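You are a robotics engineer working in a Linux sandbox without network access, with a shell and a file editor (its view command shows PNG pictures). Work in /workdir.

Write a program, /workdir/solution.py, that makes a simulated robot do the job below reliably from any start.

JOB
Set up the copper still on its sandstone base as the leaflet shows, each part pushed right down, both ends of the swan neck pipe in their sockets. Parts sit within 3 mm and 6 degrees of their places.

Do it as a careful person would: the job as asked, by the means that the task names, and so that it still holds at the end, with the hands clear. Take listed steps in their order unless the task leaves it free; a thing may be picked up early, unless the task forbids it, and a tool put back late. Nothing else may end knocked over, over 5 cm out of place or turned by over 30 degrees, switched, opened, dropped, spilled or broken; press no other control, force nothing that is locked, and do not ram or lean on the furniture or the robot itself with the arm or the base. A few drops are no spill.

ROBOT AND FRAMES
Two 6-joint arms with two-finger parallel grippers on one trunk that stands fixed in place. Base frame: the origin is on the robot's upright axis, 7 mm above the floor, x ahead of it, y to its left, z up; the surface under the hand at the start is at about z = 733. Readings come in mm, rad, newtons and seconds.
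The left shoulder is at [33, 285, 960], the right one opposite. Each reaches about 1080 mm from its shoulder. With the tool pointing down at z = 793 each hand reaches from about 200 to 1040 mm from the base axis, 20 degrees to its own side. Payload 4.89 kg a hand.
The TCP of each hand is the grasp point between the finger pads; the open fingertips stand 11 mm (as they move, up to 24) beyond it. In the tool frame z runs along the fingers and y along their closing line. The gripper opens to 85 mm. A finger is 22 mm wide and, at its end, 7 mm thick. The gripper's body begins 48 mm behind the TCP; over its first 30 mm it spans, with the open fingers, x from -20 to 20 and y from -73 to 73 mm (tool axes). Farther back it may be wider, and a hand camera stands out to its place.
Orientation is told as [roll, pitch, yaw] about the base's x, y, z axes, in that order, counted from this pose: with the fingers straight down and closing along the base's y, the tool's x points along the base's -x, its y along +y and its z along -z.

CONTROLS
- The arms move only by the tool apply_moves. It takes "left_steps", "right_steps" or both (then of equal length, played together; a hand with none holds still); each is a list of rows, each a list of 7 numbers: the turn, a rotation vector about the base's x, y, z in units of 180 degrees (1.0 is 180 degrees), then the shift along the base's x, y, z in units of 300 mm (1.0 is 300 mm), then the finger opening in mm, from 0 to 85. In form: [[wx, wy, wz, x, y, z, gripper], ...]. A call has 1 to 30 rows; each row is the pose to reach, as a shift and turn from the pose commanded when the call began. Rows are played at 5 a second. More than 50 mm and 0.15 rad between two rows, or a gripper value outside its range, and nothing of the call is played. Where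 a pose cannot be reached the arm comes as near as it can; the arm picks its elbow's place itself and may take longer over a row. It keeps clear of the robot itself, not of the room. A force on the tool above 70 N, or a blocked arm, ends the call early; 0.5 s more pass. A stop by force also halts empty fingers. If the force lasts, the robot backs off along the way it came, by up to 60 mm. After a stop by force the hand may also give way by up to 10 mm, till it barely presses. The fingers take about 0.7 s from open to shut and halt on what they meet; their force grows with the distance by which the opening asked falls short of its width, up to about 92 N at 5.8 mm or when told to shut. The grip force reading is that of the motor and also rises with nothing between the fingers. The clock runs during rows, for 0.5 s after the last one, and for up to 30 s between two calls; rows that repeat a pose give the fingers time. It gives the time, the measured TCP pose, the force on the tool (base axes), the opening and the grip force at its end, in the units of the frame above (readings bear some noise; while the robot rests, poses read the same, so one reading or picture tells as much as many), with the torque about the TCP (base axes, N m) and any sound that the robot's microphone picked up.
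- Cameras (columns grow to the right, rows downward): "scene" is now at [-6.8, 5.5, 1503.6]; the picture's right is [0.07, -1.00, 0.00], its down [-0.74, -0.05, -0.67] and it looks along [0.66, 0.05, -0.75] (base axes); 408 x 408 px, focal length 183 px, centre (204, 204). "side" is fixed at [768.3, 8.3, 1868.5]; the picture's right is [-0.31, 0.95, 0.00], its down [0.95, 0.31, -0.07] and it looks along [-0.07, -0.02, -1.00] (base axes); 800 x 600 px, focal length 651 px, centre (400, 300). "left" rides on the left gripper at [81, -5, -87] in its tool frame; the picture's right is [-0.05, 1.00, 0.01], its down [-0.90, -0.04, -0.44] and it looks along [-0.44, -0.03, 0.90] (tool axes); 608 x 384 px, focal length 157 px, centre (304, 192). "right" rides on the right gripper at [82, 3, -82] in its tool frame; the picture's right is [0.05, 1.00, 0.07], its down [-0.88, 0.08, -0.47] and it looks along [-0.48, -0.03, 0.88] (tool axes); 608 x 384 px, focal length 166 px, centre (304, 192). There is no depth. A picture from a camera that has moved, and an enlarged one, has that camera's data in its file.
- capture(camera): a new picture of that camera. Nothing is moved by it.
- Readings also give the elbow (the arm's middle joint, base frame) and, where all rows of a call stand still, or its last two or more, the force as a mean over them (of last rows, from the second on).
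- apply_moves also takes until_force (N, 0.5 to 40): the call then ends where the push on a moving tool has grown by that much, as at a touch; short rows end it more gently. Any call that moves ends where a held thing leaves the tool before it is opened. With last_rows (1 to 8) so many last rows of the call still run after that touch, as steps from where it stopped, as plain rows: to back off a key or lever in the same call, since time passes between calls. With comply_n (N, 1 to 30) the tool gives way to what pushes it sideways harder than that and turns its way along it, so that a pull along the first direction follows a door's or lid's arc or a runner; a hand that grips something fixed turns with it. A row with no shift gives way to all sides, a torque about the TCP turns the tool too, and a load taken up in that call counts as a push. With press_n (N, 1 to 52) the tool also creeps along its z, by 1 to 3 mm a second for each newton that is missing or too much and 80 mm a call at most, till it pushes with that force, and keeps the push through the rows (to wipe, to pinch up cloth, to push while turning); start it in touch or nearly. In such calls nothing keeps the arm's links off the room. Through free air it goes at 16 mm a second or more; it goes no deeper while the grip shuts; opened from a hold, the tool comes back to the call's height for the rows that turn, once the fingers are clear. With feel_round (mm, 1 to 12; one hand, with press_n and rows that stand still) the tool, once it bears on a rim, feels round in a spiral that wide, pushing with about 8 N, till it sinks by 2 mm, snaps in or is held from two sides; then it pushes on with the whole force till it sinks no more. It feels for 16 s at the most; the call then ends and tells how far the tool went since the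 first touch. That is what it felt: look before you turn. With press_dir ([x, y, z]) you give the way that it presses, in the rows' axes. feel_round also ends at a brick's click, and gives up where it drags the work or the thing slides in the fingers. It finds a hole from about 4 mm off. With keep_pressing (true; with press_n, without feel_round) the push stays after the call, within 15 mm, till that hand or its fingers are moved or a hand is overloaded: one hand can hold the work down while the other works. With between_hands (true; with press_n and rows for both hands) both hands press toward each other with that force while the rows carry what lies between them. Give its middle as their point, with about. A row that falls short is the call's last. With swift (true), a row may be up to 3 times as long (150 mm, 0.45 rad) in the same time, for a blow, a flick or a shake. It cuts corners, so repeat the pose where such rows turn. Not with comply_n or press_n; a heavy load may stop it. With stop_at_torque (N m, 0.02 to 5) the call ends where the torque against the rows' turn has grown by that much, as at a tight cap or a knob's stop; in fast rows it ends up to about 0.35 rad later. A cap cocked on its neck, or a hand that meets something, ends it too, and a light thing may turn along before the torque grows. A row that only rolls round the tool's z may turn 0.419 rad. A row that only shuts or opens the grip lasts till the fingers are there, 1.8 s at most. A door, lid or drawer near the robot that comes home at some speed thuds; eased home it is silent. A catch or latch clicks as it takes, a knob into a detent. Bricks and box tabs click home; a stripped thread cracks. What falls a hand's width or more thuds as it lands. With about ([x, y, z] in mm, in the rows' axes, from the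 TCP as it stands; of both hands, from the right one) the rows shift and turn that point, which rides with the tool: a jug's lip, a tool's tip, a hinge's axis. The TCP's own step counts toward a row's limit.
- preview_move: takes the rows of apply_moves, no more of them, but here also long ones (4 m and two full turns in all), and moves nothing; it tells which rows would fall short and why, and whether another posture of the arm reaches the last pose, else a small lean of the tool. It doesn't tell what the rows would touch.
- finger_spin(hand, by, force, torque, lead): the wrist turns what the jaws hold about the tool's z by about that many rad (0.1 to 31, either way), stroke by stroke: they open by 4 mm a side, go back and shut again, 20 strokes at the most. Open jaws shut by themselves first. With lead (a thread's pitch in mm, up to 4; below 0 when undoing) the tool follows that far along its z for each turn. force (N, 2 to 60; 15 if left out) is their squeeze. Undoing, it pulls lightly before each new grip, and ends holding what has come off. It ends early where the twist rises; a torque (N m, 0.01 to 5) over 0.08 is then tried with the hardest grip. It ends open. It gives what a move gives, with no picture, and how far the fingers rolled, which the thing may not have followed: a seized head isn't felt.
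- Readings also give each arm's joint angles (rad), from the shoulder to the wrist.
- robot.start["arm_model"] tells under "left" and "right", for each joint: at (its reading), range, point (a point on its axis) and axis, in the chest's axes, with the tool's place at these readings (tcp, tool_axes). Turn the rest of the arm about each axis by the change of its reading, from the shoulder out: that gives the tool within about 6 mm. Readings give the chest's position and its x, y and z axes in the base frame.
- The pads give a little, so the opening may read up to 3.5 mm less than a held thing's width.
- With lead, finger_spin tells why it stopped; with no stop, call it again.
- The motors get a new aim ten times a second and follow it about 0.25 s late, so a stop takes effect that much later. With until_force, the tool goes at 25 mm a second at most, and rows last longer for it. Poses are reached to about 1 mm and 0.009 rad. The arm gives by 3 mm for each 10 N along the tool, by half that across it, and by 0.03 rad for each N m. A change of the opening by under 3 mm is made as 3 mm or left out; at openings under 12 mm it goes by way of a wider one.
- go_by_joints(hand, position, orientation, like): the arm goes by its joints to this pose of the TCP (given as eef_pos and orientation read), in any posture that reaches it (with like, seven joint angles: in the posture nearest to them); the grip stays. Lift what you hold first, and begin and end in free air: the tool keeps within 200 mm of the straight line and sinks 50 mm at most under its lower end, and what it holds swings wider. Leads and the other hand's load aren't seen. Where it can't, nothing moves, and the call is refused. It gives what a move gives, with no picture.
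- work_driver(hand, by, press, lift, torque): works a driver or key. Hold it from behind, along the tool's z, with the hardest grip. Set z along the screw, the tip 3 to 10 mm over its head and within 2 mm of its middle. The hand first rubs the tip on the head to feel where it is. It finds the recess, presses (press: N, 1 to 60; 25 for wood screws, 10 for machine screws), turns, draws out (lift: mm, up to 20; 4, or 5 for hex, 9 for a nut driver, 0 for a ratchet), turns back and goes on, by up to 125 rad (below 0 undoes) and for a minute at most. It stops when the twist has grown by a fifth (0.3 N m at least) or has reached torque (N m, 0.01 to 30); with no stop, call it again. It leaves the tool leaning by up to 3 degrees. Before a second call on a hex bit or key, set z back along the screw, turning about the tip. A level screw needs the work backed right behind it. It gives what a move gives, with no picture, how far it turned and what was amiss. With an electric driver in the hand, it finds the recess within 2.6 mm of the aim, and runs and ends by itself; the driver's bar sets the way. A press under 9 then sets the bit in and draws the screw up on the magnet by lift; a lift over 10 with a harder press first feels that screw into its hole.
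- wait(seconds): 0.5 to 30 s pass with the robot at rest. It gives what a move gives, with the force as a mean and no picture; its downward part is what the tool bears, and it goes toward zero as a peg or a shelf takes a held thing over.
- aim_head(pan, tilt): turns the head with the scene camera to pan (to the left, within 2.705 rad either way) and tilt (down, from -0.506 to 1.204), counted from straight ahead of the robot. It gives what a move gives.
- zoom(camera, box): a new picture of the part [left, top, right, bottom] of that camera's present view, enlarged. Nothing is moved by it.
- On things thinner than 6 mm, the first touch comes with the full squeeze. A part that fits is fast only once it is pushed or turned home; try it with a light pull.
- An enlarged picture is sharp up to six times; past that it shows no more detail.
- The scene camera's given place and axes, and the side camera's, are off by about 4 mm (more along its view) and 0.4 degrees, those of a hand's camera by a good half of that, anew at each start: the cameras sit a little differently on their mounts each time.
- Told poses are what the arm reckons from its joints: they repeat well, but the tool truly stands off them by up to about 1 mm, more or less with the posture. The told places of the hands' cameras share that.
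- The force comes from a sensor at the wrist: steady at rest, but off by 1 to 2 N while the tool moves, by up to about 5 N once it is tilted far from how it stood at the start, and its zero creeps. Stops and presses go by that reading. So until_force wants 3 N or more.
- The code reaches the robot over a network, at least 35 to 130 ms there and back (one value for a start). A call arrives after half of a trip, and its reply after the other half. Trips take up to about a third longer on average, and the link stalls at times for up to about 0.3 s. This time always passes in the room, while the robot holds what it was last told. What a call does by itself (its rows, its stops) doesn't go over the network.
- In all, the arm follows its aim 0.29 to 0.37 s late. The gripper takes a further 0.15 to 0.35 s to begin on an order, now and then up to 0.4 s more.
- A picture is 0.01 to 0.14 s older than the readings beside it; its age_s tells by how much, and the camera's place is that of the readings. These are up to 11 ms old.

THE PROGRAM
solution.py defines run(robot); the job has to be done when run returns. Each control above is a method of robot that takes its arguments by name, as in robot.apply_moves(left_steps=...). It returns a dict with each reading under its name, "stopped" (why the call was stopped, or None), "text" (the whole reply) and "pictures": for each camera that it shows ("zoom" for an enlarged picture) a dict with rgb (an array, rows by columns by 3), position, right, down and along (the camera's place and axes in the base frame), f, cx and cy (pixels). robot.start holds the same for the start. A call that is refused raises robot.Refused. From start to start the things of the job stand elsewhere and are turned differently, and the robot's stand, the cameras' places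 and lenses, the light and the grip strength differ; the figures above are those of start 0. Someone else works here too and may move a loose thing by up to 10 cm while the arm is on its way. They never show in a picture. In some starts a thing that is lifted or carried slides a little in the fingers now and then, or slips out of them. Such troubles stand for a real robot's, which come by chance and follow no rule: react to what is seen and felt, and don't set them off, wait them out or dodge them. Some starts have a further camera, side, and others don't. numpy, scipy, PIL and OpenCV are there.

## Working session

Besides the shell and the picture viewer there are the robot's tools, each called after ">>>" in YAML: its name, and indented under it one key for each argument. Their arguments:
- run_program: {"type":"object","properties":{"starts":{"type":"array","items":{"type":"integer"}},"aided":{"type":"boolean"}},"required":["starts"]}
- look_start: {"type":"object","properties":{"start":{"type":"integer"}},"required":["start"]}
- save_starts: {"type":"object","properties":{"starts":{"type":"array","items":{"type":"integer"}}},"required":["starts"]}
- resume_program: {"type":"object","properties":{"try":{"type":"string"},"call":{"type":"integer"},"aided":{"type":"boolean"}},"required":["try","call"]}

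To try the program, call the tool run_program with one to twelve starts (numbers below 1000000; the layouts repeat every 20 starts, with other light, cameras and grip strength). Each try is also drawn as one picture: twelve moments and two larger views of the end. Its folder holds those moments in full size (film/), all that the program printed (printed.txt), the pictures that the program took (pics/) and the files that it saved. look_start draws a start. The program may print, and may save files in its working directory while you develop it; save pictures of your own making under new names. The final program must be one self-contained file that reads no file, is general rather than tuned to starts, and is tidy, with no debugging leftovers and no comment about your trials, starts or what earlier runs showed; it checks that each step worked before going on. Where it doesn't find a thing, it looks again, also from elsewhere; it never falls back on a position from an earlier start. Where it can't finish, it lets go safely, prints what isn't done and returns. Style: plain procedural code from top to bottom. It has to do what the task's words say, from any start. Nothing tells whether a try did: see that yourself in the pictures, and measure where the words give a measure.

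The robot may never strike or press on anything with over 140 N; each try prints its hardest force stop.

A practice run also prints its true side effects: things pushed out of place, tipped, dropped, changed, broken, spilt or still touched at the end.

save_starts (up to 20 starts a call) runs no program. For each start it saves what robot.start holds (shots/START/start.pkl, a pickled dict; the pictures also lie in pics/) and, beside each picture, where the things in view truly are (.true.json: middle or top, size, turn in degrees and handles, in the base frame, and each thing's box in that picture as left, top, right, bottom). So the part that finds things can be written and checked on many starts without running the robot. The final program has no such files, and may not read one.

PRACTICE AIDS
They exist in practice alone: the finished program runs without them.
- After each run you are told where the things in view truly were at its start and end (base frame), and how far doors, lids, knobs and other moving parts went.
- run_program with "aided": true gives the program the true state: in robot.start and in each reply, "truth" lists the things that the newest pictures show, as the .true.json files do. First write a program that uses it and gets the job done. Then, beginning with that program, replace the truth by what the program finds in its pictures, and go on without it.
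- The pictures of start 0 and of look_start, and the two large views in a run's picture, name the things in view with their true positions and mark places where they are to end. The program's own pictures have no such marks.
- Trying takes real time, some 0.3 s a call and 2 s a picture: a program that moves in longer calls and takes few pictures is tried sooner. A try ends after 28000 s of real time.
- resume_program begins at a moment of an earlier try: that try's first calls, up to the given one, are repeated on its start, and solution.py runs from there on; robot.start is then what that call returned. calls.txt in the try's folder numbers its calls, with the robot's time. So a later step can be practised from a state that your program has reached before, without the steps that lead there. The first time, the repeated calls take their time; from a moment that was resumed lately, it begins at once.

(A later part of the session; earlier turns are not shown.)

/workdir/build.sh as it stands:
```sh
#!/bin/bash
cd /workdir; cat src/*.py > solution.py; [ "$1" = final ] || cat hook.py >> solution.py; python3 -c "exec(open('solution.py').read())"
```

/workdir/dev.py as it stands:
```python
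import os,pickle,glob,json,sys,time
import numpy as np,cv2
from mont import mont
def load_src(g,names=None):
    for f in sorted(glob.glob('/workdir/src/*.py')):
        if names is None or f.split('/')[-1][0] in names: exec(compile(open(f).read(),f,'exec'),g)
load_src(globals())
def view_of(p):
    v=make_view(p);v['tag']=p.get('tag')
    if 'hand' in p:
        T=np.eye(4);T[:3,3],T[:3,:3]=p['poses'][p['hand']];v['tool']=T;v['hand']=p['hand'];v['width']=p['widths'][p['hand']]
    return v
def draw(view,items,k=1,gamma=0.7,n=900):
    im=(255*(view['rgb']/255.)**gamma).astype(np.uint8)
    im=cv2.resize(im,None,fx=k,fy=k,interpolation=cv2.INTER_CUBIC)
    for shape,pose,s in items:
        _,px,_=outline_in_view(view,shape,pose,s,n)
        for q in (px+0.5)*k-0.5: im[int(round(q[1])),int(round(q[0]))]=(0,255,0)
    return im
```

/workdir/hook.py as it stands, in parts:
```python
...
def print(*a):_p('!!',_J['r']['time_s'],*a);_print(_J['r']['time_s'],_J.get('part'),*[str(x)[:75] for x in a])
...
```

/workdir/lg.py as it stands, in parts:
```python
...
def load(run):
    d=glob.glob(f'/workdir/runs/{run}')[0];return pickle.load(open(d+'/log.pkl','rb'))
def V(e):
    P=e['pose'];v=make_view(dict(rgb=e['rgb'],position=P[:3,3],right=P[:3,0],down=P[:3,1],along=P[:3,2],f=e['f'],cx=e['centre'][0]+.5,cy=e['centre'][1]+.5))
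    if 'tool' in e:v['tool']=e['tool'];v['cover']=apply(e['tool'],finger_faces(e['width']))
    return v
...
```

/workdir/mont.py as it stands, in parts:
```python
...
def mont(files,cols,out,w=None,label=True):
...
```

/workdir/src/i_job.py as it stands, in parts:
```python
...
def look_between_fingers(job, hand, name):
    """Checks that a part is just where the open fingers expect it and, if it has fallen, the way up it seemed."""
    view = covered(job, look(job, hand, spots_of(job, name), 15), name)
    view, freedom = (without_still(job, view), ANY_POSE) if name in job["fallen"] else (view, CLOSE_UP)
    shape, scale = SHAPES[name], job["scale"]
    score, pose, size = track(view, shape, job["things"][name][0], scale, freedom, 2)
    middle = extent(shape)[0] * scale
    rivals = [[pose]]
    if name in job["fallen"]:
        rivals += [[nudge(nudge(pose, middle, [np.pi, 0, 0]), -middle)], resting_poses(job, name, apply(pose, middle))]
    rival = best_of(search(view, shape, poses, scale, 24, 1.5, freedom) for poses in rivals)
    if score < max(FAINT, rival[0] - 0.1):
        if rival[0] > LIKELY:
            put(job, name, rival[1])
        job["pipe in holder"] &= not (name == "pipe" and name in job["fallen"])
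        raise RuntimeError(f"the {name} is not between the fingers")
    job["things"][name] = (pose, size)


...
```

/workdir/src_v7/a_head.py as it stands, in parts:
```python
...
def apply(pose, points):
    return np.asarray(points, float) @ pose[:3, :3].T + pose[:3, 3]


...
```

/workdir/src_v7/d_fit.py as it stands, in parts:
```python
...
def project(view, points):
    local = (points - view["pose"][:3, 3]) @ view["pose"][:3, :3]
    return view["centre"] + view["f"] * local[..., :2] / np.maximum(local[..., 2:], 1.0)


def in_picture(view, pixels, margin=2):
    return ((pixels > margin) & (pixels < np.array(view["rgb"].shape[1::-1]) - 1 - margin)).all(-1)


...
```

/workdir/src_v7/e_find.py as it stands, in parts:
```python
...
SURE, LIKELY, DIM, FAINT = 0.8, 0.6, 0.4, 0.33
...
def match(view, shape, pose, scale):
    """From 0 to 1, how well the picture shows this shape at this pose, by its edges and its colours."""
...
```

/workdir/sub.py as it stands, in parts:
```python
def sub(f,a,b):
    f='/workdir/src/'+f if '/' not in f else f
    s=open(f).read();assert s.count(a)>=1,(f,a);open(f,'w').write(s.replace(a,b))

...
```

View /tmp/a.png

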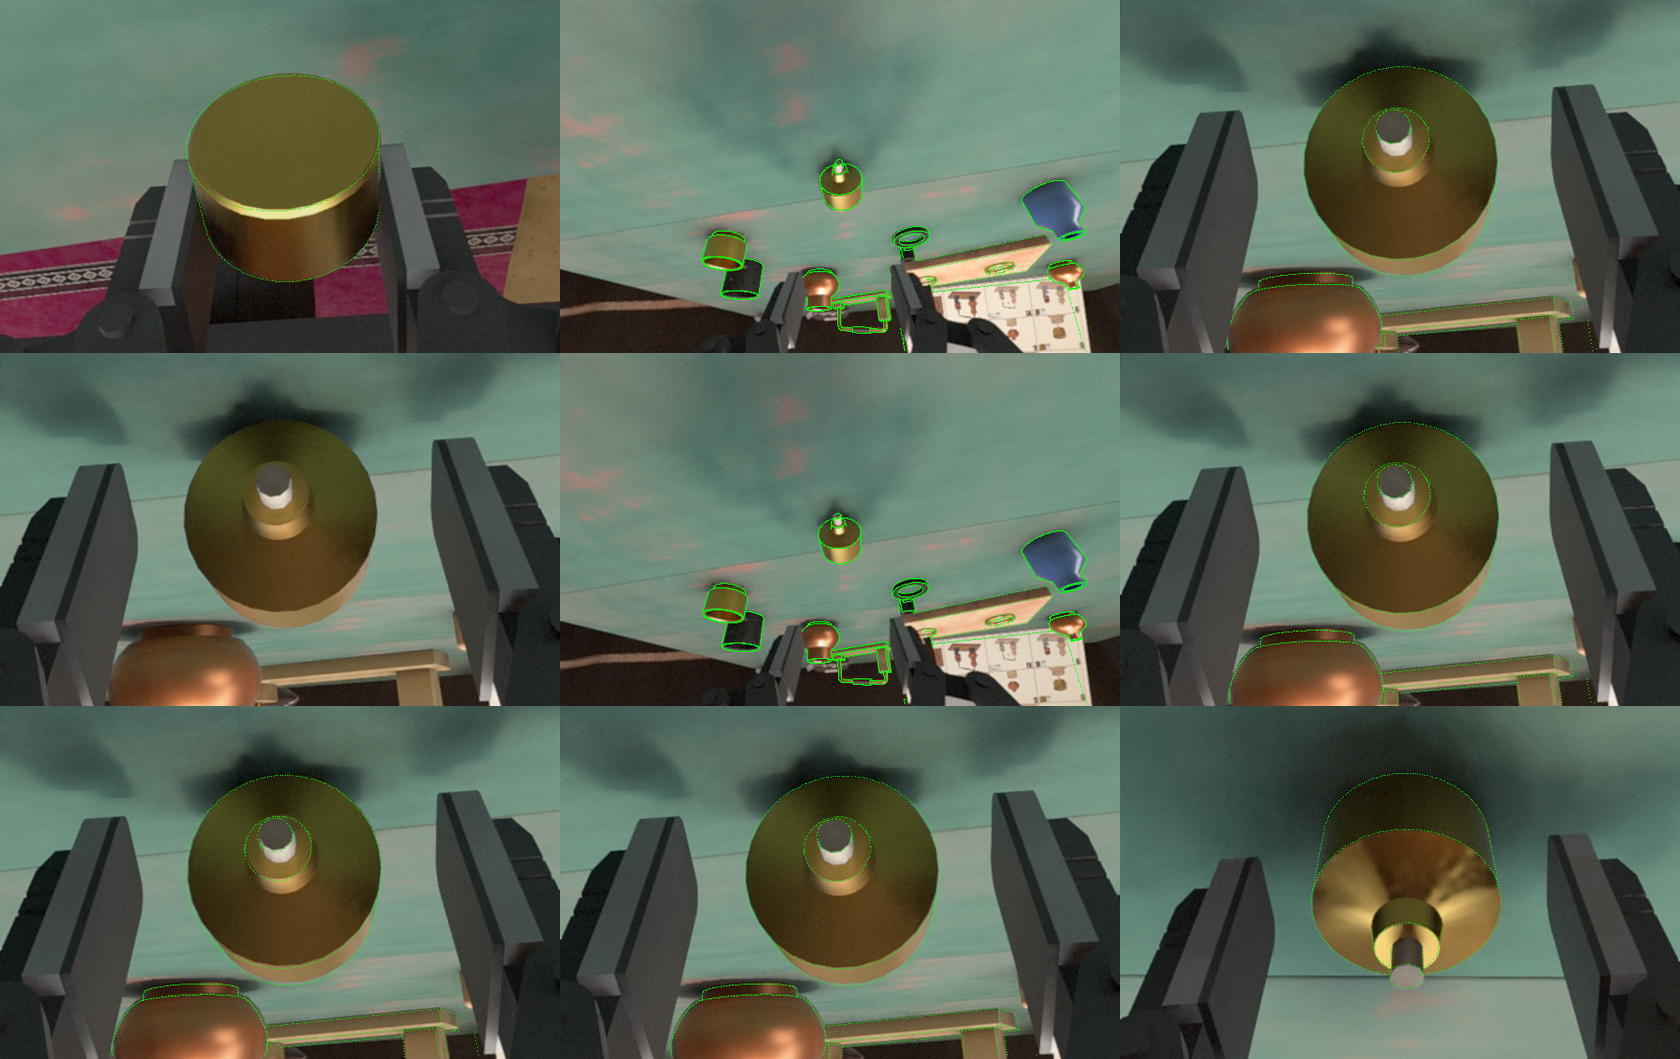

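```bash
cd /workdir && python3 - <<'E'
import glob,re
for p in sorted(glob.glob('runs/0[3-4]*/trace.txt')):
    L=open(p).read().splitlines()
    for i,l in enumerate(L):
        m=re.match(r'\s+(\d+) look_between_fingers T (\w+) ([\d.]+)',l)
        if m:
            rv=[]
            for x in L[i+1:i+4]:
                k=re.match(r'\s+'+m[1]+r' <genexpr> \w+ ([\d.]+)',x)
                if k:rv.append(float(k[1]))
            s=float(m[3])
            if rv and max(rv)>s+0.07 and s>0.5:print(p.split('/')[1],m[1],m[2],s,rv)
E
```

```text
035_start4 30 stove 0.59 [0.85, 0.8]
035_start4 47 pot 0.77 [0.95, 0.41]
038_start28 59 column 0.8 [0.81, 0.91]
041_start10 44 column 0.65 [0.66, 0.57, 0.77]
041_start10 47 column 0.61 [0.66, 0.63, 0.75]
041_start10 50 column 0.67 [0.65, 0.59, 0.78]
041_start12 145 pipe 0.73 [0.73, 0.49, 0.88]
043_start10 8 bracket 0.77 [0.76, 0.38, 0.92]
047_start210 17 burner 0.87 [0.88, 0.98, 0.97]
047_start210 20 burner 0.88 [0.88, 0.98, 0.98]
047_start210 23 burner 0.87 [0.88, 0.98, 0.98]
047_start210 26 burner 0.87 [0.87, 0.97, 0.97]
047_start210 29 burner 0.88 [0.88, 0.98, 0.99]
047_start210 32 burner 0.89 [0.89, 0.99, 0.99]
```

```bash
cd /workdir && python3 - <<'E'
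from sub import *
sub('i_job.py','''    if score < max(FAINT, rival[0] - 0.1):''','''    if score < np.clip(rival[0] - 0.1, FAINT, SURE + 0.04):''')
E
./exb.sh ex9.py "SEED,PROB,NEAR,WHICH=1,0,110,[];RUN,NAME,K='046_start210','pipe',4;_run=_resumed"
```

```text
(no output)
```

>>> resume_program:
  try: "046_start210"
  call: 283
  aided: true

```text
start 210: the program ran to its end; ended at 569 s after 49 calls; force stops 0; side effects: none; picture: runs/048_start210/film.png
truly, at the start (base frame, mm): sandstone still base middle [701.0, 122.0, 805.0], turned -69.0 degrees; brass spirit burner middle [751.0, 485.0, 768.0], turned -53.0 degrees; iron stove drum middle [619.0, -273.0, 776.0], turned -173.0 degrees; copper still pot middle [689.0, -158.0, 784.0], turned 119.0 degrees; brass herb column middle [526.0, -250.0, 768.0], turned 92.0 degrees; copper onion dome middle [743.0, 358.0, 777.0], turned 97.0 degrees; blue scent flask middle [484.0, 129.0, 778.0], turned 148.0 degrees; iron ring bracket middle [575.0, -3.0, 761.0], turned -87.0 degrees; copper cooler drum middle [429.0, 293.0, 790.0], turned 128.0 degrees; copper swan neck pipe middle [916.0, -82.0, 808.0], turned -70.0 degrees
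truly, at the end (base frame, mm): sandstone still base middle [701.0, 122.0, 805.0], turned -69.0 degrees; brass spirit burner middle [678.0, 183.0, 787.0], turned -87.0 degrees; iron stove drum middle [679.0, 184.0, 795.0], turned -63.0 degrees; copper still pot middle [679.0, 184.0, 849.0], turned 148.0 degrees; brass herb column middle [679.0, 184.0, 893.0], turned 144.0 degrees; copper onion dome middle [679.0, 184.0, 931.0], turned 85.0 degrees; blue scent flask middle [727.0, 57.0, 796.0], turned 95.0 degrees; iron ring bracket middle [740.0, 62.0, 842.0], turned -69.0 degrees; copper cooler drum middle [726.0, 57.0, 869.0], turned 150.0 degrees; copper swan neck pipe middle [702.0, 120.0, 943.0], turned -70.0 degrees
493.2 pipe Trouble the left hand fell short
501.7 pipe Trouble the pipe is not between the fingers
568.4 pipe 9 True
ENDS burn 0.2/0 stov 1.7/0 pot 1.6/0 colu 1.6/0 dome 1.7/0 flas 0.9/0 brac 0.7/2 cool 0.6/2 pipe 0.5/2
cpu 11
```

```bash
cd /workdir && rm -rf src_v7 && cp -r src src_v7 && ./build.sh && du -sh runs && df -h . | tail -1
```

```text
9.4G	runs
/dev/vda        252G   11G   71G  14% /
```

>>> run_program:
  starts: [300,301,302,303,304,305,306,307,308,309]
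  aided: true

```text
start 300: the program ran to its end; ended at 375 s after 230 calls; force stops 0; side effects: none; picture: runs/049_start300/film.png
truly, at the start (base frame, mm): sandstone still base middle [615.0, 51.0, 791.0], turned 13.0 degrees; brass spirit burner middle [683.0, 313.0, 753.0], turned -31.0 degrees; iron stove drum middle [677.0, -326.0, 761.0], turned 132.0 degrees; copper still pot middle [496.0, 308.0, 769.0], turned -66.0 degrees; brass herb column middle [837.0, 294.0, 753.0], turned 11.0 degrees; copper onion dome middle [752.0, -299.0, 762.0], turned -13.0 degrees; blue scent flask middle [845.0, 122.0, 763.0], turned 152.0 degrees; iron ring bracket middle [670.0, -196.0, 745.0], turned 115.0 degrees; copper cooler drum middle [841.0, -129.0, 776.0], turned -4.0 degrees; copper swan neck pipe middle [851.0, -318.0, 794.0], turned -82.0 degrees; pipe holder middle [851.0, -318.0, 771.0], turned -82.0 degrees
truly, at the end (base frame, mm): sandstone still base middle [615.0, 51.0, 791.0], turned 13.0 degrees; brass spirit burner middle [548.0, 35.0, 772.0], turned -50.0 degrees; iron stove drum middle [549.0, 35.0, 780.0], turned 162.0 degrees; copper still pot middle [548.0, 35.0, 837.0], turned -86.0 degrees; brass herb column middle [548.0, 36.0, 885.0], turned -11.0 degrees; copper onion dome middle [548.0, 36.0, 924.0], turned 24.0 degrees; blue scent flask middle [686.0, 68.0, 782.0], turned -57.0 degrees; iron ring bracket middle [683.0, 83.0, 831.0], turned 13.0 degrees; copper cooler drum middle [687.0, 67.0, 859.0], turned 27.0 degrees; copper swan neck pipe middle [617.0, 50.0, 937.0], turned 12.0 degrees
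375.0 pipe The still is set up.
ENDS burn 0.8/0 stov 1.0/0 pot 0.8/0 colu 0.7/0 dome 0.6/0 flas 0.9/0 brac 0.5/2 cool 1.2/2 pipe 1.9/2
cpu 44

start 301: the program ran to its end; ended at 376 s after 229 calls; force stops 0; side effects: none; picture: runs/049_start301/film.png
truly, at the start (base frame, mm): sandstone still base middle [635.0, -2.0, 800.0], turned -76.0 degrees; brass spirit burner middle [554.0, -371.0, 763.0], turned -168.0 degrees; iron stove drum middle [561.0, 223.0, 771.0], turned -82.0 degrees; copper still pot middle [570.0, 414.0, 779.0], turned -95.0 degrees; brass herb column middle [780.0, 122.0, 763.0], turned -11.0 degrees; copper onion dome middle [843.0, -28.0, 772.0], turned 35.0 degrees; blue scent flask middle [479.0, 232.0, 773.0], turned -130.0 degrees; iron ring bracket middle [560.0, -249.0, 756.0], turned 87.0 degrees; copper cooler drum middle [510.0, -98.0, 785.0], turned -2.0 degrees; copper swan neck pipe middle [670.0, -301.0, 803.0], turned -103.0 degrees; pipe holder middle [670.0, -302.0, 781.0], turned -103.0 degrees
truly, at the end (base frame, mm): sandstone still base middle [635.0, -2.0, 800.0], turned -76.0 degrees; brass spirit burner middle [619.0, 62.0, 782.0], turned -126.0 degrees; iron stove drum middle [619.0, 62.0, 790.0], turned -72.0 degrees; copper still pot middle [619.0, 62.0, 844.0], turned -127.0 degrees; brass herb column middle [620.0, 63.0, 890.0], turned -21.0 degrees; copper onion dome middle [620.0, 62.0, 927.0], turned 41.0 degrees; blue scent flask middle [652.0, -70.0, 792.0], turned 144.0 degrees; iron ring bracket middle [666.0, -67.0, 838.0], turned -76.0 degrees; copper cooler drum middle [652.0, -70.0, 865.0], turned 12.0 degrees; copper swan neck pipe middle [635.0, -4.0,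 940.0], turned -77.0 degrees
375.7 pipe The still is set up.
ENDS burn 0.5/0 stov 0.3/0 pot 0.8/0 colu 1.3/0 dome 1.3/0 flas 0.5/0 brac 0.6/2 cool 0.4/2 pipe 0.3/1
cpu 46

start 302: the program ran to its end; ended at 419 s after 254 calls; force stops 0; side effects: none; picture: runs/049_start302/film.png
truly, at the start (base frame, mm): sandstone still base middle [663.0, 31.0, 796.0], turned 166.0 degrees; brass spirit burner middle [454.0, -10.0, 754.0], turned -142.0 degrees; iron stove drum middle [793.0, 314.0, 762.0], turned 143.0 degrees; copper still pot middle [613.0, 486.0, 772.0], turned -59.0 degrees; brass herb column middle [411.0, 181.0, 754.0], turned -88.0 degrees; copper onion dome middle [674.0, -202.0, 763.0], turned -155.0 degrees; blue scent flask middle [525.0, 262.0, 764.0], turned 34.0 degrees; iron ring bracket middle [586.0, -363.0, 745.0], turned 35.0 degrees; copper cooler drum middle [459.0, -205.0, 779.0], turned 68.0 degrees; copper swan neck pipe middle [813.0, -240.0, 799.0], turned -98.0 degrees; pipe holder middle [813.0, -240.0, 774.0], turned -98.0 degrees
truly, at the end (base frame, mm): sandstone still base middle [663.0, 31.0, 796.0], turned 166.0 degrees; brass spirit burner middle [736.0, 13.0, 775.0], turned -143.0 degrees; iron stove drum middle [736.0, 13.0, 784.0], turned 94.0 degrees; copper still pot middle [735.0, 13.0, 846.0], turned -104.0 degrees; brass herb column middle [735.0, 13.0, 897.0], turned -91.0 degrees; copper onion dome middle [735.0, 13.0, 940.0], turned -93.0 degrees; blue scent flask middle [585.0, 52.0, 786.0], turned -27.0 degrees; iron ring bracket middle [581.0, 34.0, 839.0], turned 166.0 degrees; copper cooler drum middle [585.0, 52.0, 869.0], turned 89.0 degrees; copper swan neck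 pipe middle [660.0, 33.0, 954.0], turned 164.0 degrees
104.2 stove Trouble: stopped in row 5 (left hand): the held thing left the tool; the co
123.7 stove Trouble: the stove is not between the fingers.
419.2 pipe The still is set up.
ENDS burn 1.2/0 stov 1.1/0 pot 0.8/0 colu 0.8/0 dome 0.8/0 flas 1.6/0 brac 0.2/2 cool 1.6/2 pipe 1.7/2
cpu 55

start 303: the program ran to its end; ended at 815 s after 336 calls; force stops 0; side effects: none; picture: runs/049_start303/film.png
truly, at the start (base frame, mm): sandstone still base middle [698.0, -29.0, 810.0], turned -95.0 degrees; brass spirit burner middle [826.0, -46.0, 769.0], turned 164.0 degrees; iron stove drum middle [686.0, -300.0, 777.0], turned -14.0 degrees; copper still pot middle [611.0, 262.0, 787.0], turned -85.0 degrees; brass herb column middle [596.0, 172.0, 769.0], turned -76.0 degrees; copper onion dome middle [856.0, 99.0, 778.0], turned -86.0 degrees; blue scent flask middle [463.0, -12.0, 779.0], turned -148.0 degrees; iron ring bracket middle [510.0, -150.0, 760.0], turned -7.0 degrees; copper cooler drum middle [503.0, -287.0, 794.0], turned -137.0 degrees; copper swan neck pipe middle [808.0, -337.0, 813.0], turned -111.0 degrees; pipe holder middle [808.0, -337.0, 788.0], turned -111.0 degrees; leaflet middle [1004.0, 216.0, 878.0], turned -85.0 degrees
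truly, at the end (base frame, mm): sandstone still base middle [650.0, -79.0, 810.0], turned -95.0 degrees; brass spirit burner middle [656.0, -5.0, 790.0], turned 171.0 degrees; iron stove drum middle [657.0, -5.0, 798.0], turned 9.0 degrees; copper still pot middle [658.0, -5.0, 860.0], turned -103.0 degrees; brass herb column middle [658.0, -4.0, 911.0], turned -35.0 degrees; copper onion dome middle [658.0, -5.0, 953.0], turned -96.0 degrees; blue scent flask middle [642.0, -158.0, 801.0], turned 129.0 degrees; iron ring bracket middle [660.0, -159.0, 853.0], turned -95.0 degrees; copper cooler drum middle [642.0, -158.0, 883.0], turned -128.0 degrees; copper swan neck pipe middle [649.0, -81.0, 968.0], turned -97.0 degrees
171.7 column Trouble: stopped in row 7 (left hand): the held thing left the tool; the co
223.2 column Trouble: the column is not between the fingers.
264.9 column Trouble: the column is not between the fingers.
310.4 column Trouble: the column is not between the fingers.
350.9 column Trouble: the column is not between the fingers.
397.7 column Trouble: the fingers didn't close on the column.
438.5 column Trouble: the column is not between the fingers.
485.1 column Trouble: the column is not between the fingers.
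525.0 column Trouble: the column is not between the fingers.
571.6 column Trouble: the fingers didn't close on the column.
590.5 column Trouble: the column is not between the fingers.
814.4 pipe The still is set up.
ENDS burn 0.6/0 stov 0.8/0 pot 1.5/0 colu 1.6/0 dome 1.5/0 flas 0.4/0 brac 0.9/2 cool 0.4/2 pipe 0.8/2
cpu 273

start 304: the program ran to its end; ended at 497 s after 290 calls; force stops 0; side effects: none; picture: runs/049_start304/film.png
truly, at the start (base frame, mm): sandstone still base middle [674.0, 2.0, 793.0], turned -5.0 degrees; brass spirit burner middle [858.0, 279.0, 756.0], turned -122.0 degrees; iron stove drum middle [631.0, 324.0, 764.0], turned 5.0 degrees; copper still pot middle [535.0, 289.0, 772.0], turned 57.0 degrees; brass herb column middle [760.0, 249.0, 756.0], turned -160.0 degrees; copper onion dome middle [716.0, -174.0, 765.0], turned -1.0 degrees; blue scent flask middle [524.0, -291.0, 766.0], turned 146.0 degrees; iron ring bracket middle [962.0, -128.0, 749.0], turned 50.0 degrees; copper cooler drum middle [639.0, -241.0, 779.0], turned 119.0 degrees; copper swan neck pipe middle [786.0, -217.0, 796.0], turned -99.0 degrees; pipe holder middle [786.0, -217.0, 774.0], turned -99.0 degrees
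truly, at the end (base frame, mm): sandstone still base middle [754.0, 42.0, 793.0], turned -5.0 degrees; brass spirit burner middle [689.0, 48.0, 775.0], turned -148.0 degrees; iron stove drum middle [688.0, 48.0, 783.0], turned -17.0 degrees; copper still pot middle [688.0, 48.0, 837.0], turned 33.0 degrees; brass herb column middle [689.0, 49.0, 882.0], turned -170.0 degrees; copper onion dome middle [689.0, 49.0, 920.0], turned 11.0 degrees; blue scent flask middle [824.0, 36.0, 785.0], turned -124.0 degrees; iron ring bracket middle [825.0, 51.0, 831.0], turned -5.0 degrees; copper cooler drum middle [824.0, 36.0, 857.0], turned 141.0 degrees; copper swan neck pipe middle [756.0, 42.0, 932.0], turned -7.0 degrees
291.9 bracket Trouble: the right hand fell short.
296.4 bracket Trouble: the right hand fell short.
300.8 bracket Trouble: the right hand fell short.
444.4 pipe Trouble: the pipe sits 2.6 mm off its place.
496.6 pipe The still is set up.
ENDS burn 0.8/0 stov 0.4/0 pot 0.6/0 colu 1.2/0 dome 1.1/0 flas 0.4/0 brac 0.2/2 cool 0.7/2 pipe 0.2/2
cpu 68

start 305: the program ran to its end; ended at 365 s after 226 calls; force stops 0; side effects: none; picture: runs/049_start305/film.png
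truly, at the start (base frame, mm): sandstone still base middle [718.0, -103.0, 800.0], turned -82.0 degrees; brass spirit burner middle [782.0, 230.0, 762.0], turned 146.0 degrees; iron stove drum middle [881.0, -190.0, 770.0], turned -174.0 degrees; copper still pot middle [688.0, -455.0, 779.0], turned -26.0 degrees; brass herb column middle [807.0, 70.0, 762.0], turned -114.0 degrees; copper onion dome middle [499.0, 288.0, 771.0], turned -95.0 degrees; blue scent flask middle [576.0, -203.0, 772.0], turned 113.0 degrees; iron ring bracket middle [644.0, -368.0, 755.0], turned 174.0 degrees; copper cooler drum middle [576.0, 69.0, 785.0], turned -27.0 degrees; copper swan neck pipe middle [833.0, -383.0, 803.0], turned -50.0 degrees
truly, at the end (base frame, mm): sandstone still base middle [718.0, -103.0, 800.0], turned -82.0 degrees; brass spirit burner middle [708.0, -36.0, 782.0], turned 122.0 degrees; iron stove drum middle [708.0, -37.0, 789.0], turned -166.0 degrees; copper still pot middle [708.0, -37.0, 845.0], turned 8.0 degrees; brass herb column middle [709.0, -37.0, 891.0], turned -119.0 degrees; copper onion dome middle [709.0, -37.0, 929.0], turned -133.0 degrees; blue scent flask middle [729.0, -174.0, 791.0], turned 65.0 degrees; iron ring bracket middle [743.0, -172.0, 838.0], turned -82.0 degrees; copper cooler drum middle [728.0, -174.0, 865.0], turned -49.0 degrees; copper swan neck pipe middle [717.0, -106.0, 942.0], turned -83.0 degrees
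365.1 pipe The still is set up.
ENDS burn 1.3/0 stov 0.9/0 pot 0.4/0 colu 1.0/0 dome 1.0/0 flas 0.9/0 brac 1.1/2 cool 1.0/2 pipe 1.4/2
cpu 47

start 306: the program ran to its end; ended at 489 s after 287 calls; force stops 0; side effects: none; picture: runs/049_start306/film.png
truly, at the start (base frame, mm): sandstone still base middle [784.0, -88.0, 812.0], turned -83.0 degrees; brass spirit burner middle [559.0, -84.0, 771.0], turned -1.0 degrees; iron stove drum middle [655.0, -238.0, 779.0], turned 30.0 degrees; copper still pot middle [610.0, -339.0, 789.0], turned 22.0 degrees; brass herb column middle [716.0, 177.0, 771.0], turned -103.0 degrees; copper onion dome middle [1015.0, -305.0, 780.0], turned -17.0 degrees; blue scent flask middle [622.0, 114.0, 781.0], turned -111.0 degrees; iron ring bracket middle [930.0, -139.0, 762.0], turned -41.0 degrees; copper cooler drum middle [917.0, 91.0, 796.0], turned -2.0 degrees; copper swan neck pipe middle [908.0, -358.0, 816.0], turned -70.0 degrees; leaflet middle [1085.0, 167.0, 873.0], turned -85.0 degrees
truly, at the end (base frame, mm): sandstone still base middle [784.0, -90.0, 812.0], turned -83.0 degrees; brass spirit burner middle [773.0, -15.0, 792.0], turned 2.0 degrees; iron stove drum middle [774.0, -16.0, 801.0], turned 82.0 degrees; copper still pot middle [774.0, -15.0, 863.0], turned 27.0 degrees; brass herb column middle [774.0, -16.0, 914.0], turned 162.0 degrees; copper onion dome middle [774.0, -16.0, 957.0], turned 23.0 degrees; blue scent flask middle [794.0, -169.0, 803.0], turned -5.0 degrees; iron ring bracket middle [811.0, -167.0, 856.0], turned -83.0 degrees; copper cooler drum middle [794.0, -169.0, 886.0], turned -18.0 degrees; copper swan neck pipe middle [783.0, -94.0,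 971.0], turned -84.0 degrees
119.5 stove Trouble: the stove doesn't sit right.
149.9 stove Trouble: the base has moved.
173.6 stove Trouble: the stove sits 3.8 mm off its place.
489.2 pipe The still is set up.
ENDS burn 1.4/0 stov 0.6/0 pot 1.2/0 colu 0.3/0 dome 0.7/0 flas 0.7/0 brac 0.7/2 cool 0.7/2 pipe 1.8/1
cpu 62

start 307: the program ran to its end; ended at 374 s after 232 calls; force stops 0; side effects: none; picture: runs/049_start307/film.png
truly, at the start (base frame, mm): sandstone still base middle [727.0, 102.0, 800.0], turned -92.0 degrees; brass spirit burner middle [612.0, 61.0, 759.0], turned 101.0 degrees; iron stove drum middle [675.0, 434.0, 768.0], turned 98.0 degrees; copper still pot middle [602.0, 316.0, 777.0], turned -163.0 degrees; brass herb column middle [778.0, -151.0, 759.0], turned 139.0 degrees; copper onion dome middle [893.0, 231.0, 769.0], turned 26.0 degrees; blue scent flask middle [534.0, -344.0, 770.0], turned 149.0 degrees; iron ring bracket middle [651.0, -191.0, 751.0], turned -138.0 degrees; copper cooler drum middle [772.0, 293.0, 784.0], turned 76.0 degrees; copper swan neck pipe middle [957.0, -152.0, 803.0], turned -117.0 degrees
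truly, at the end (base frame, mm): sandstone still base middle [727.0, 102.0, 800.0], turned -92.0 degrees; brass spirit burner middle [729.0, 175.0, 780.0], turned 119.0 degrees; iron stove drum middle [731.0, 174.0, 789.0], turned 83.0 degrees; copper still pot middle [730.0, 175.0, 849.0], turned -171.0 degrees; brass herb column middle [730.0, 175.0, 899.0], turned 162.0 degrees; copper onion dome middle [731.0, 175.0, 941.0], turned 25.0 degrees; blue scent flask middle [725.0, 24.0, 791.0], turned 113.0 degrees; iron ring bracket middle [741.0, 23.0, 842.0], turned -92.0 degrees; copper cooler drum middle [724.0, 23.0, 872.0], turned 24.0 degrees; copper swan neck pipe middle [726.0, 99.0, 955.0], turned -93.0 degrees
328.9 pipe Trouble: the right hand fell short.
374.4 pipe The still is set up.
ENDS burn 0.3/0 stov 2.3/0 pot 0.9/0 colu 0.9/0 dome 1.9/0 flas 1.1/0 brac 0.3/2 cool 1.0/2 pipe 0.9/1
cpu 44

start 308: the program ran to its end; ended at 65 s after 48 calls; force stops 0; side effects: none; picture: runs/049_start308/film.png
truly, at the start (base frame, mm): sandstone still base middle [605.0, -94.0, 792.0], turned 174.0 degrees; brass spirit burner middle [513.0, -445.0, 751.0], turned -179.0 degrees; iron stove drum middle [861.0, -179.0, 759.0], turned -37.0 degrees; copper still pot middle [549.0, 95.0, 769.0], turned 43.0 degrees; brass herb column middle [685.0, 98.0, 751.0], turned -114.0 degrees; copper onion dome middle [566.0, 220.0, 760.0], turned -179.0 degrees; blue scent flask middle [890.0, 233.0, 762.0], turned -138.0 degrees; iron ring bracket middle [514.0, -290.0, 743.0], turned -150.0 degrees; copper cooler drum middle [698.0, -265.0, 776.0], turned -112.0 degrees; copper swan neck pipe middle [851.0, -377.0, 795.0], turned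 -137.0 degrees; pipe holder middle [851.0, -377.0, 771.0], turned -137.0 degrees; bag of rose petals middle [976.0, -608.0, 750.0], turned -93.0 degrees
truly, at the end (base frame, mm): sandstone still base middle [605.0, -94.0, 792.0], turned 174.0 degrees; brass spirit burner middle [513.0, -445.0, 751.0], turned -179.0 degrees; iron stove drum middle [861.0, -179.0, 759.0], turned -37.0 degrees; copper still pot middle [549.0, 95.0, 769.0], turned 43.0 degrees; brass herb column middle [685.0, 98.0, 751.0], turned -114.0 degrees; copper onion dome middle [566.0, 220.0, 760.0], turned -179.0 degrees; blue scent flask middle [890.0, 233.0, 762.0], turned -138.0 degrees; iron ring bracket middle [514.0, -290.0, 743.0], turned -150.0 degrees; copper cooler drum middle [698.0, -265.0, 776.0], turned -112.0 degrees; copper swan neck pipe middle [851.0, -377.0, 795.0], turned -137.0 degrees
60.3 None Stopped: the left camera's views of the base don't agree.
65.0 None Not done: burner, stove, pot, column, dome, flask, bracket, cooler, pipe
ENDS burn 381.5/0 stov 201.9/0 pot 244.2/0 colu 242.4/0 dome 379.5/0 flas 482.2/0 brac 208.9/0 cool 260.8/0 pipe 405.1/0
cpu 12

start 309: the program ran to its end; ended at 362 s after 233 calls; force stops 0; side effects: none; picture: runs/049_start309/film.png
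truly, at the start (base frame, mm): sandstone still base middle [589.0, 243.0, 803.0], turned -121.0 degrees; brass spirit burner middle [828.0, 434.0, 764.0], turned 139.0 degrees; iron stove drum middle [611.0, -207.0, 772.0], turned 166.0 degrees; copper still pot middle [642.0, -42.0, 781.0], turned -152.0 degrees; brass herb column middle [813.0, 134.0, 764.0], turned 58.0 degrees; copper onion dome middle [730.0, 520.0, 773.0], turned 166.0 degrees; blue scent flask middle [866.0, -282.0, 774.0], turned -77.0 degrees; iron ring bracket middle [506.0, -8.0, 756.0], turned -77.0 degrees; copper cooler drum middle [814.0, 250.0, 788.0], turned -74.0 degrees; copper swan neck pipe middle [894.0, -113.0, 806.0], turned -88.0 degrees; leaflet middle [1008.0, 280.0, 887.0], turned -97.0 degrees
truly, at the end (base frame, mm): sandstone still base middle [589.0, 243.0, 803.0], turned -121.0 degrees; brass spirit burner middle [624.0, 302.0, 784.0], turned 116.0 degrees; iron stove drum middle [624.0, 302.0, 792.0], turned -152.0 degrees; copper still pot middle [625.0, 302.0, 850.0], turned -122.0 degrees; brass herb column middle [625.0, 303.0, 897.0], turned 70.0 degrees; copper onion dome middle [625.0, 302.0, 937.0], turned 155.0 degrees; blue scent flask middle [551.0, 180.0, 794.0], turned -147.0 degrees; iron ring bracket middle [563.0, 172.0, 843.0], turned -121.0 degrees; copper cooler drum middle [549.0, 180.0, 871.0], turned -84.0 degrees; copper swan neck pipe middle [586.0, 242.0, 950.0], turned -122.0 degrees
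60.4 burner Trouble: the burner is not between the fingers.
361.8 pipe The still is set up.
ENDS burn 1.6/0 stov 1.5/0 pot 0.5/0 colu 1.4/0 dome 0.5/0 flas 0.9/0 brac 1.4/2 cool 1.7/2 pipe 2.4/2
cpu 45
```

```bash
cd /workdir && head -30 runs/049_start308/trace.txt | cut -c1-120; python3 lg.py 3 560 049_start308:0,1,2,3,4,5
```

```text
    0 FIND leaflet 0.71 [1091.9   57.   740. ] 0
    0 FIND leaflet 0.71 [1087.5   59.   740. ] 0
    0 FIND leaflet 0.79 [1057.3   74.7  740. ] 0
    0 FIND base 0.41 [1021.9  -23.9  740. ] 0
    0 FIND base 0.84 [593.4 -86.1 740. ] 0
    0 FIND base 0.33 [1012.8   -7.8  740. ] 0
    1 refind T base 0.12 [ 1.7 -1.  -0. ] 1.002
    1 refind base 0.43 [ 8.5 -7.2  0. ] 1.000
    2 refind T base 0.11 [ 1.8 -0.5 -0. ] 1.001
    2 refind base 0.42 [ 8.6 -6.9 -0. ] 1.000
    2 FIND base 0.00
    3 refind T base 0.39 [-1.2  1.1 -0. ] 0.997
    3 refind base 0.46 [-4.6  2.7 -0. ] 0.988
    4 refind T base 0.40 [-1.7  1.5 -0. ] 0.996
    4 refind base 0.42 [-4.5  2.8 -0. ] 0.989
    4 FIND base 0.00
    5 refind T base 0.32 [1.5 2.6 0. ] 1.004
    5 refind base 0.45 [4.2 4.1 0. ] 0.992
    6 refind T base 0.34 [1.6 3.7 0. ] 1.001
    6 refind base 0.40 [4.3 4.  0. ] 0.993
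    6 FIND base 0.00
    7 refind T base 0.21 [ 0.4 -0.4  0. ] 0.998
    7 refind base 0.46 [ 3.3 -6.2 -0. ] 0.998
    8 refind T base 0.19 [ 0.2 -0.4  0. ] 0.999
    8 refind base 0.40 [ 3.2 -6.7 -0. ] 0.999
    8 FIND base 0.00
adjust 0.43 [604.8 -94.4 730. ] yaw 174.1 len 281.9 [-1.3 -1.5  3.3]
    9 refind T base 0.43 [-1.7 -0.5 -0. ] 0.999
    9 refind base 0.45 [-3.1 -0.3  0. ] 1.000
    10 refind T base 0.45 [-2.7 -0.3 -0. ] 1.000
```

View /tmp/a.png

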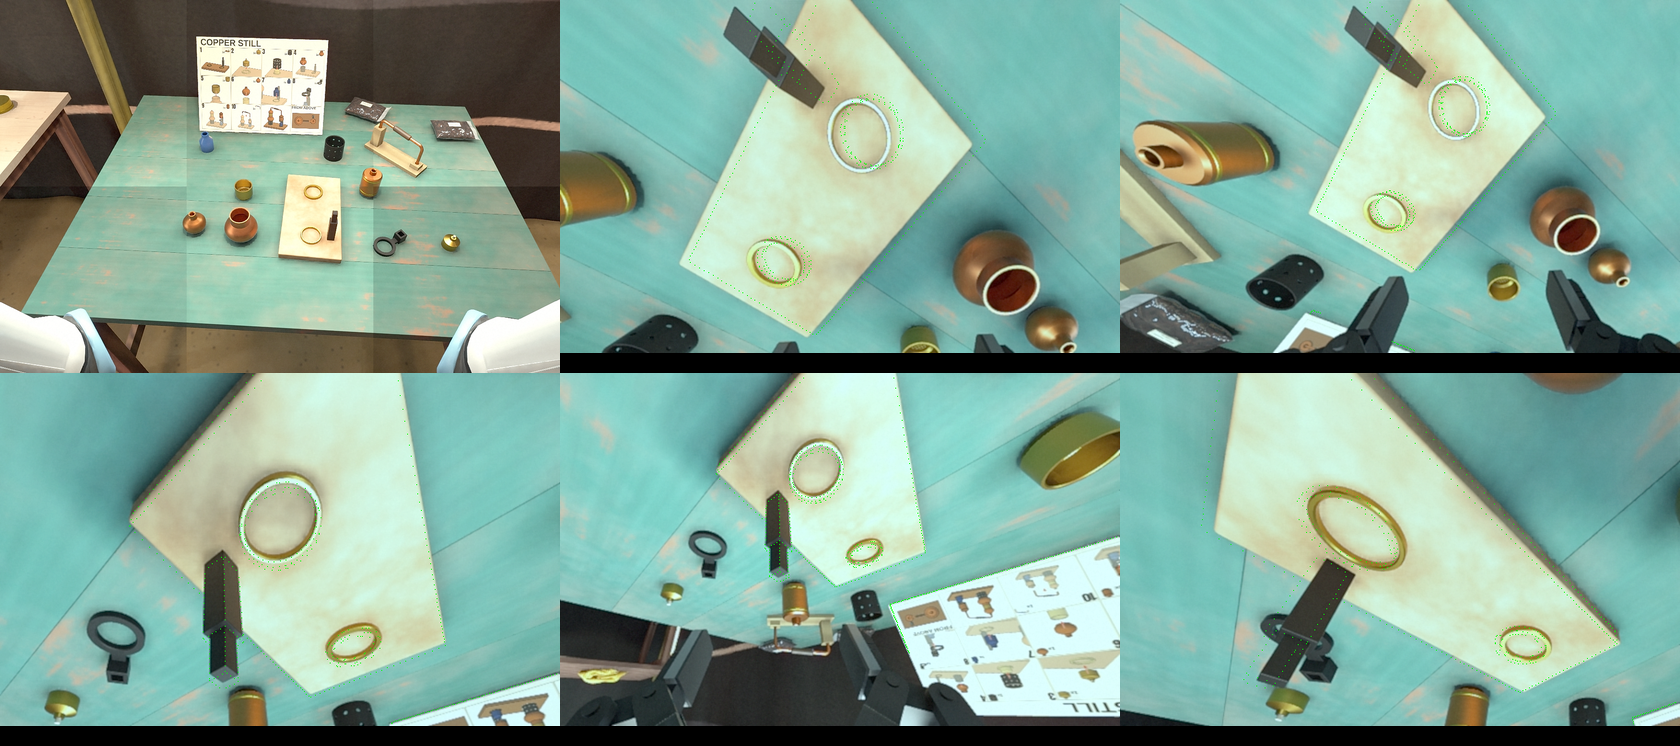

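```bash
cd /workdir && cat > t27.py <<'E'
from lg import *
import json
from PIL import Image
def hsv(c):
    h,s,v=cv2.cvtColor(np.float32(c)[None,None],cv2.COLOR_RGB2HSV)[0,0];return round(float((h+60)%360-60)),round(float(s),2),round(float(v))
R={}
for p in sorted(glob.glob('runs/*/log.pkl')):
    run=p.split('/')[1];st=run.split('_')[1]
    if (st,'left') in R and (st,'right') in R:continue
    try:L=load(run)
    except Exception:continue
    for h in('left','right'):
        E=[e for e in L if e['tag']=='calibrate' and e.get('hand')==h]
        if not E or 'base' not in E[-1]['things']:continue
        e=E[-1];v=V(e);pose,s=e['things']['base']
        px=project(v,apply(pose,s*np.array([(x,y,20) for x in range(-120,121,10) for y in(-60,-45,-30)])));px=px[in_picture(v,px)].round().astype(int)
        base=np.median(v['smooth'][px[:,1],px[:,0]],0);table=np.median(v['smooth'][v['table']>0],0)
        im=np.array(Image.open(f'runs/{run}/pics/000_{h}.png').convert('RGB'));j=json.load(open(f'runs/{run}/pics/000_{h}.json'))
        R[st,h]=dict(base=base,table=table,im=im,j=j,mount=np.linalg.inv(e['tool'])@e['pose'],run=run)
pickle.dump(R,open('/tmp/C.pkl','wb'));print(len(R),j)
K=sorted(R,key=lambda k:hsv(R[k]['base'])[0])
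for k in K[:5]+K[-8:]:print(k,hsv(R[k]['base']),R[k]['base'].round(),hsv(R[k]['table']))
mont([R[k]['im'] for k in K[:3]+K[-3:]],3,'/tmp/a.png',500)
E
timeout 570 python3 t27.py
```

```text
Traceback (most recent call last):
  File "/workdir/t27.py", line 18, in <module>
    im=np.array(Image.open(f'runs/{run}/pics/000_{h}.png').convert('RGB'));j=json.load(open(f'runs/{run}/pics/000_{h}.json'))
                ~~~~~~~~~~^^^^^^^^^^^^^^^^^^^^^^^^^^^^^^^^
FileNotFoundError: [Errno 2] No such file or directory: 'runs/022_start168/pics/000_left.png'
```

View /tmp/a.png

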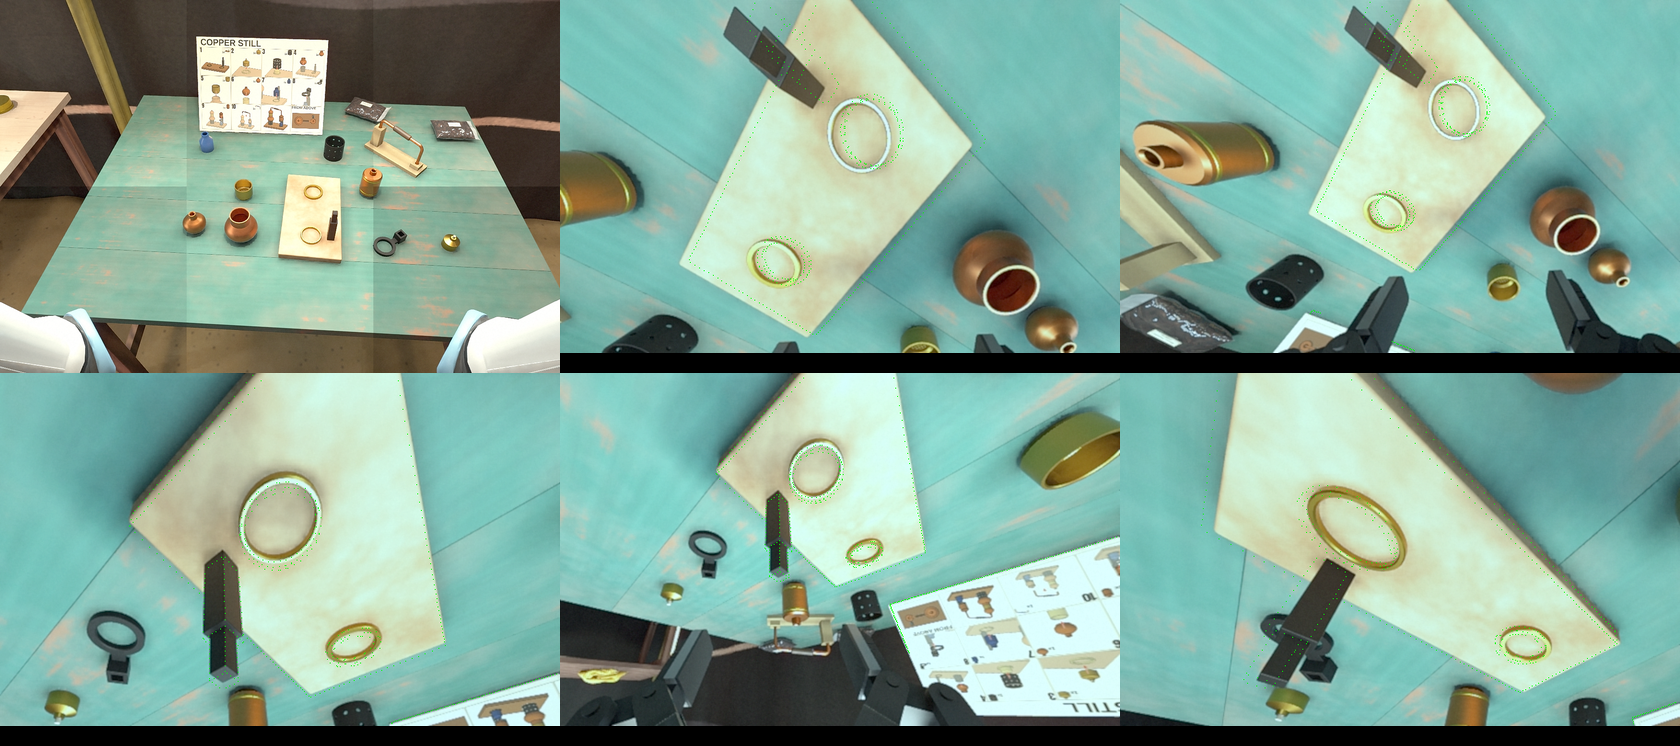

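```bash
cd /workdir && sed -i "s|        if not E or 'base' not in E\[-1\]\['things'\]:continue|        if not E or 'base' not in E[-1]['things'] or not glob.glob(f'runs/{run}/pics/000_{h}.png'):continue|" t27.py && timeout 570 python3 t27.py | cut -c1-300; ls shots | wc -l
```

```text
147 {'position': [449.1, -199.9, 1162.8], 'right': [0.0672, 0.9929, 0.0988], 'down': [0.899, -0.1033, 0.4257], 'along': [0.4328, 0.0603, -0.8995], 'f': 159.4, 'cx': 304.0, 'cy': 192.0, 'age_s': 0.018}
('start149', 'left') (13, 0.5, 214) [214. 131. 108.] (203, 0.25, 102)
('start147', 'left') (14, 0.48, 161) [161. 102.  83.] (201, 0.26, 93)
('start149', 'right') (14, 0.48, 242) [242. 153. 126.] (203, 0.26, 108)
('start151', 'left') (14, 0.54, 224) [224. 132. 104.] (178, 0.12, 97)
('start301', 'left') (14, 0.41, 176) [176. 121. 105.] (173, 0.2, 104)
('start157', 'right') (36, 0.52, 232) [232. 183. 112.] (139, 0.23, 125)
('start177', 'right') (36, 0.38, 218) [218. 184. 135.] (175, 0.26, 117)
('start28', 'left') (37, 0.42, 245) [245. 206. 141.] (146, 0.21, 148)
('start141', 'right') (41, 0.48, 238) [238. 201. 123.] (133, 0.27, 149)
('start159', 'right') (42, 0.39, 254) [254. 224. 156.] (156, 0.25, 124)
('start200', 'left') (43, 0.38, 240) [240. 214. 148.] (166, 0.35, 162)
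('start28', 'right') (59, 0.24, 254) [254. 253. 192.] (148, 0.21, 174)
('start308', 'left') (139, 0.18, 248) [202. 248. 217.] (170, 0.43, 189)
20
```

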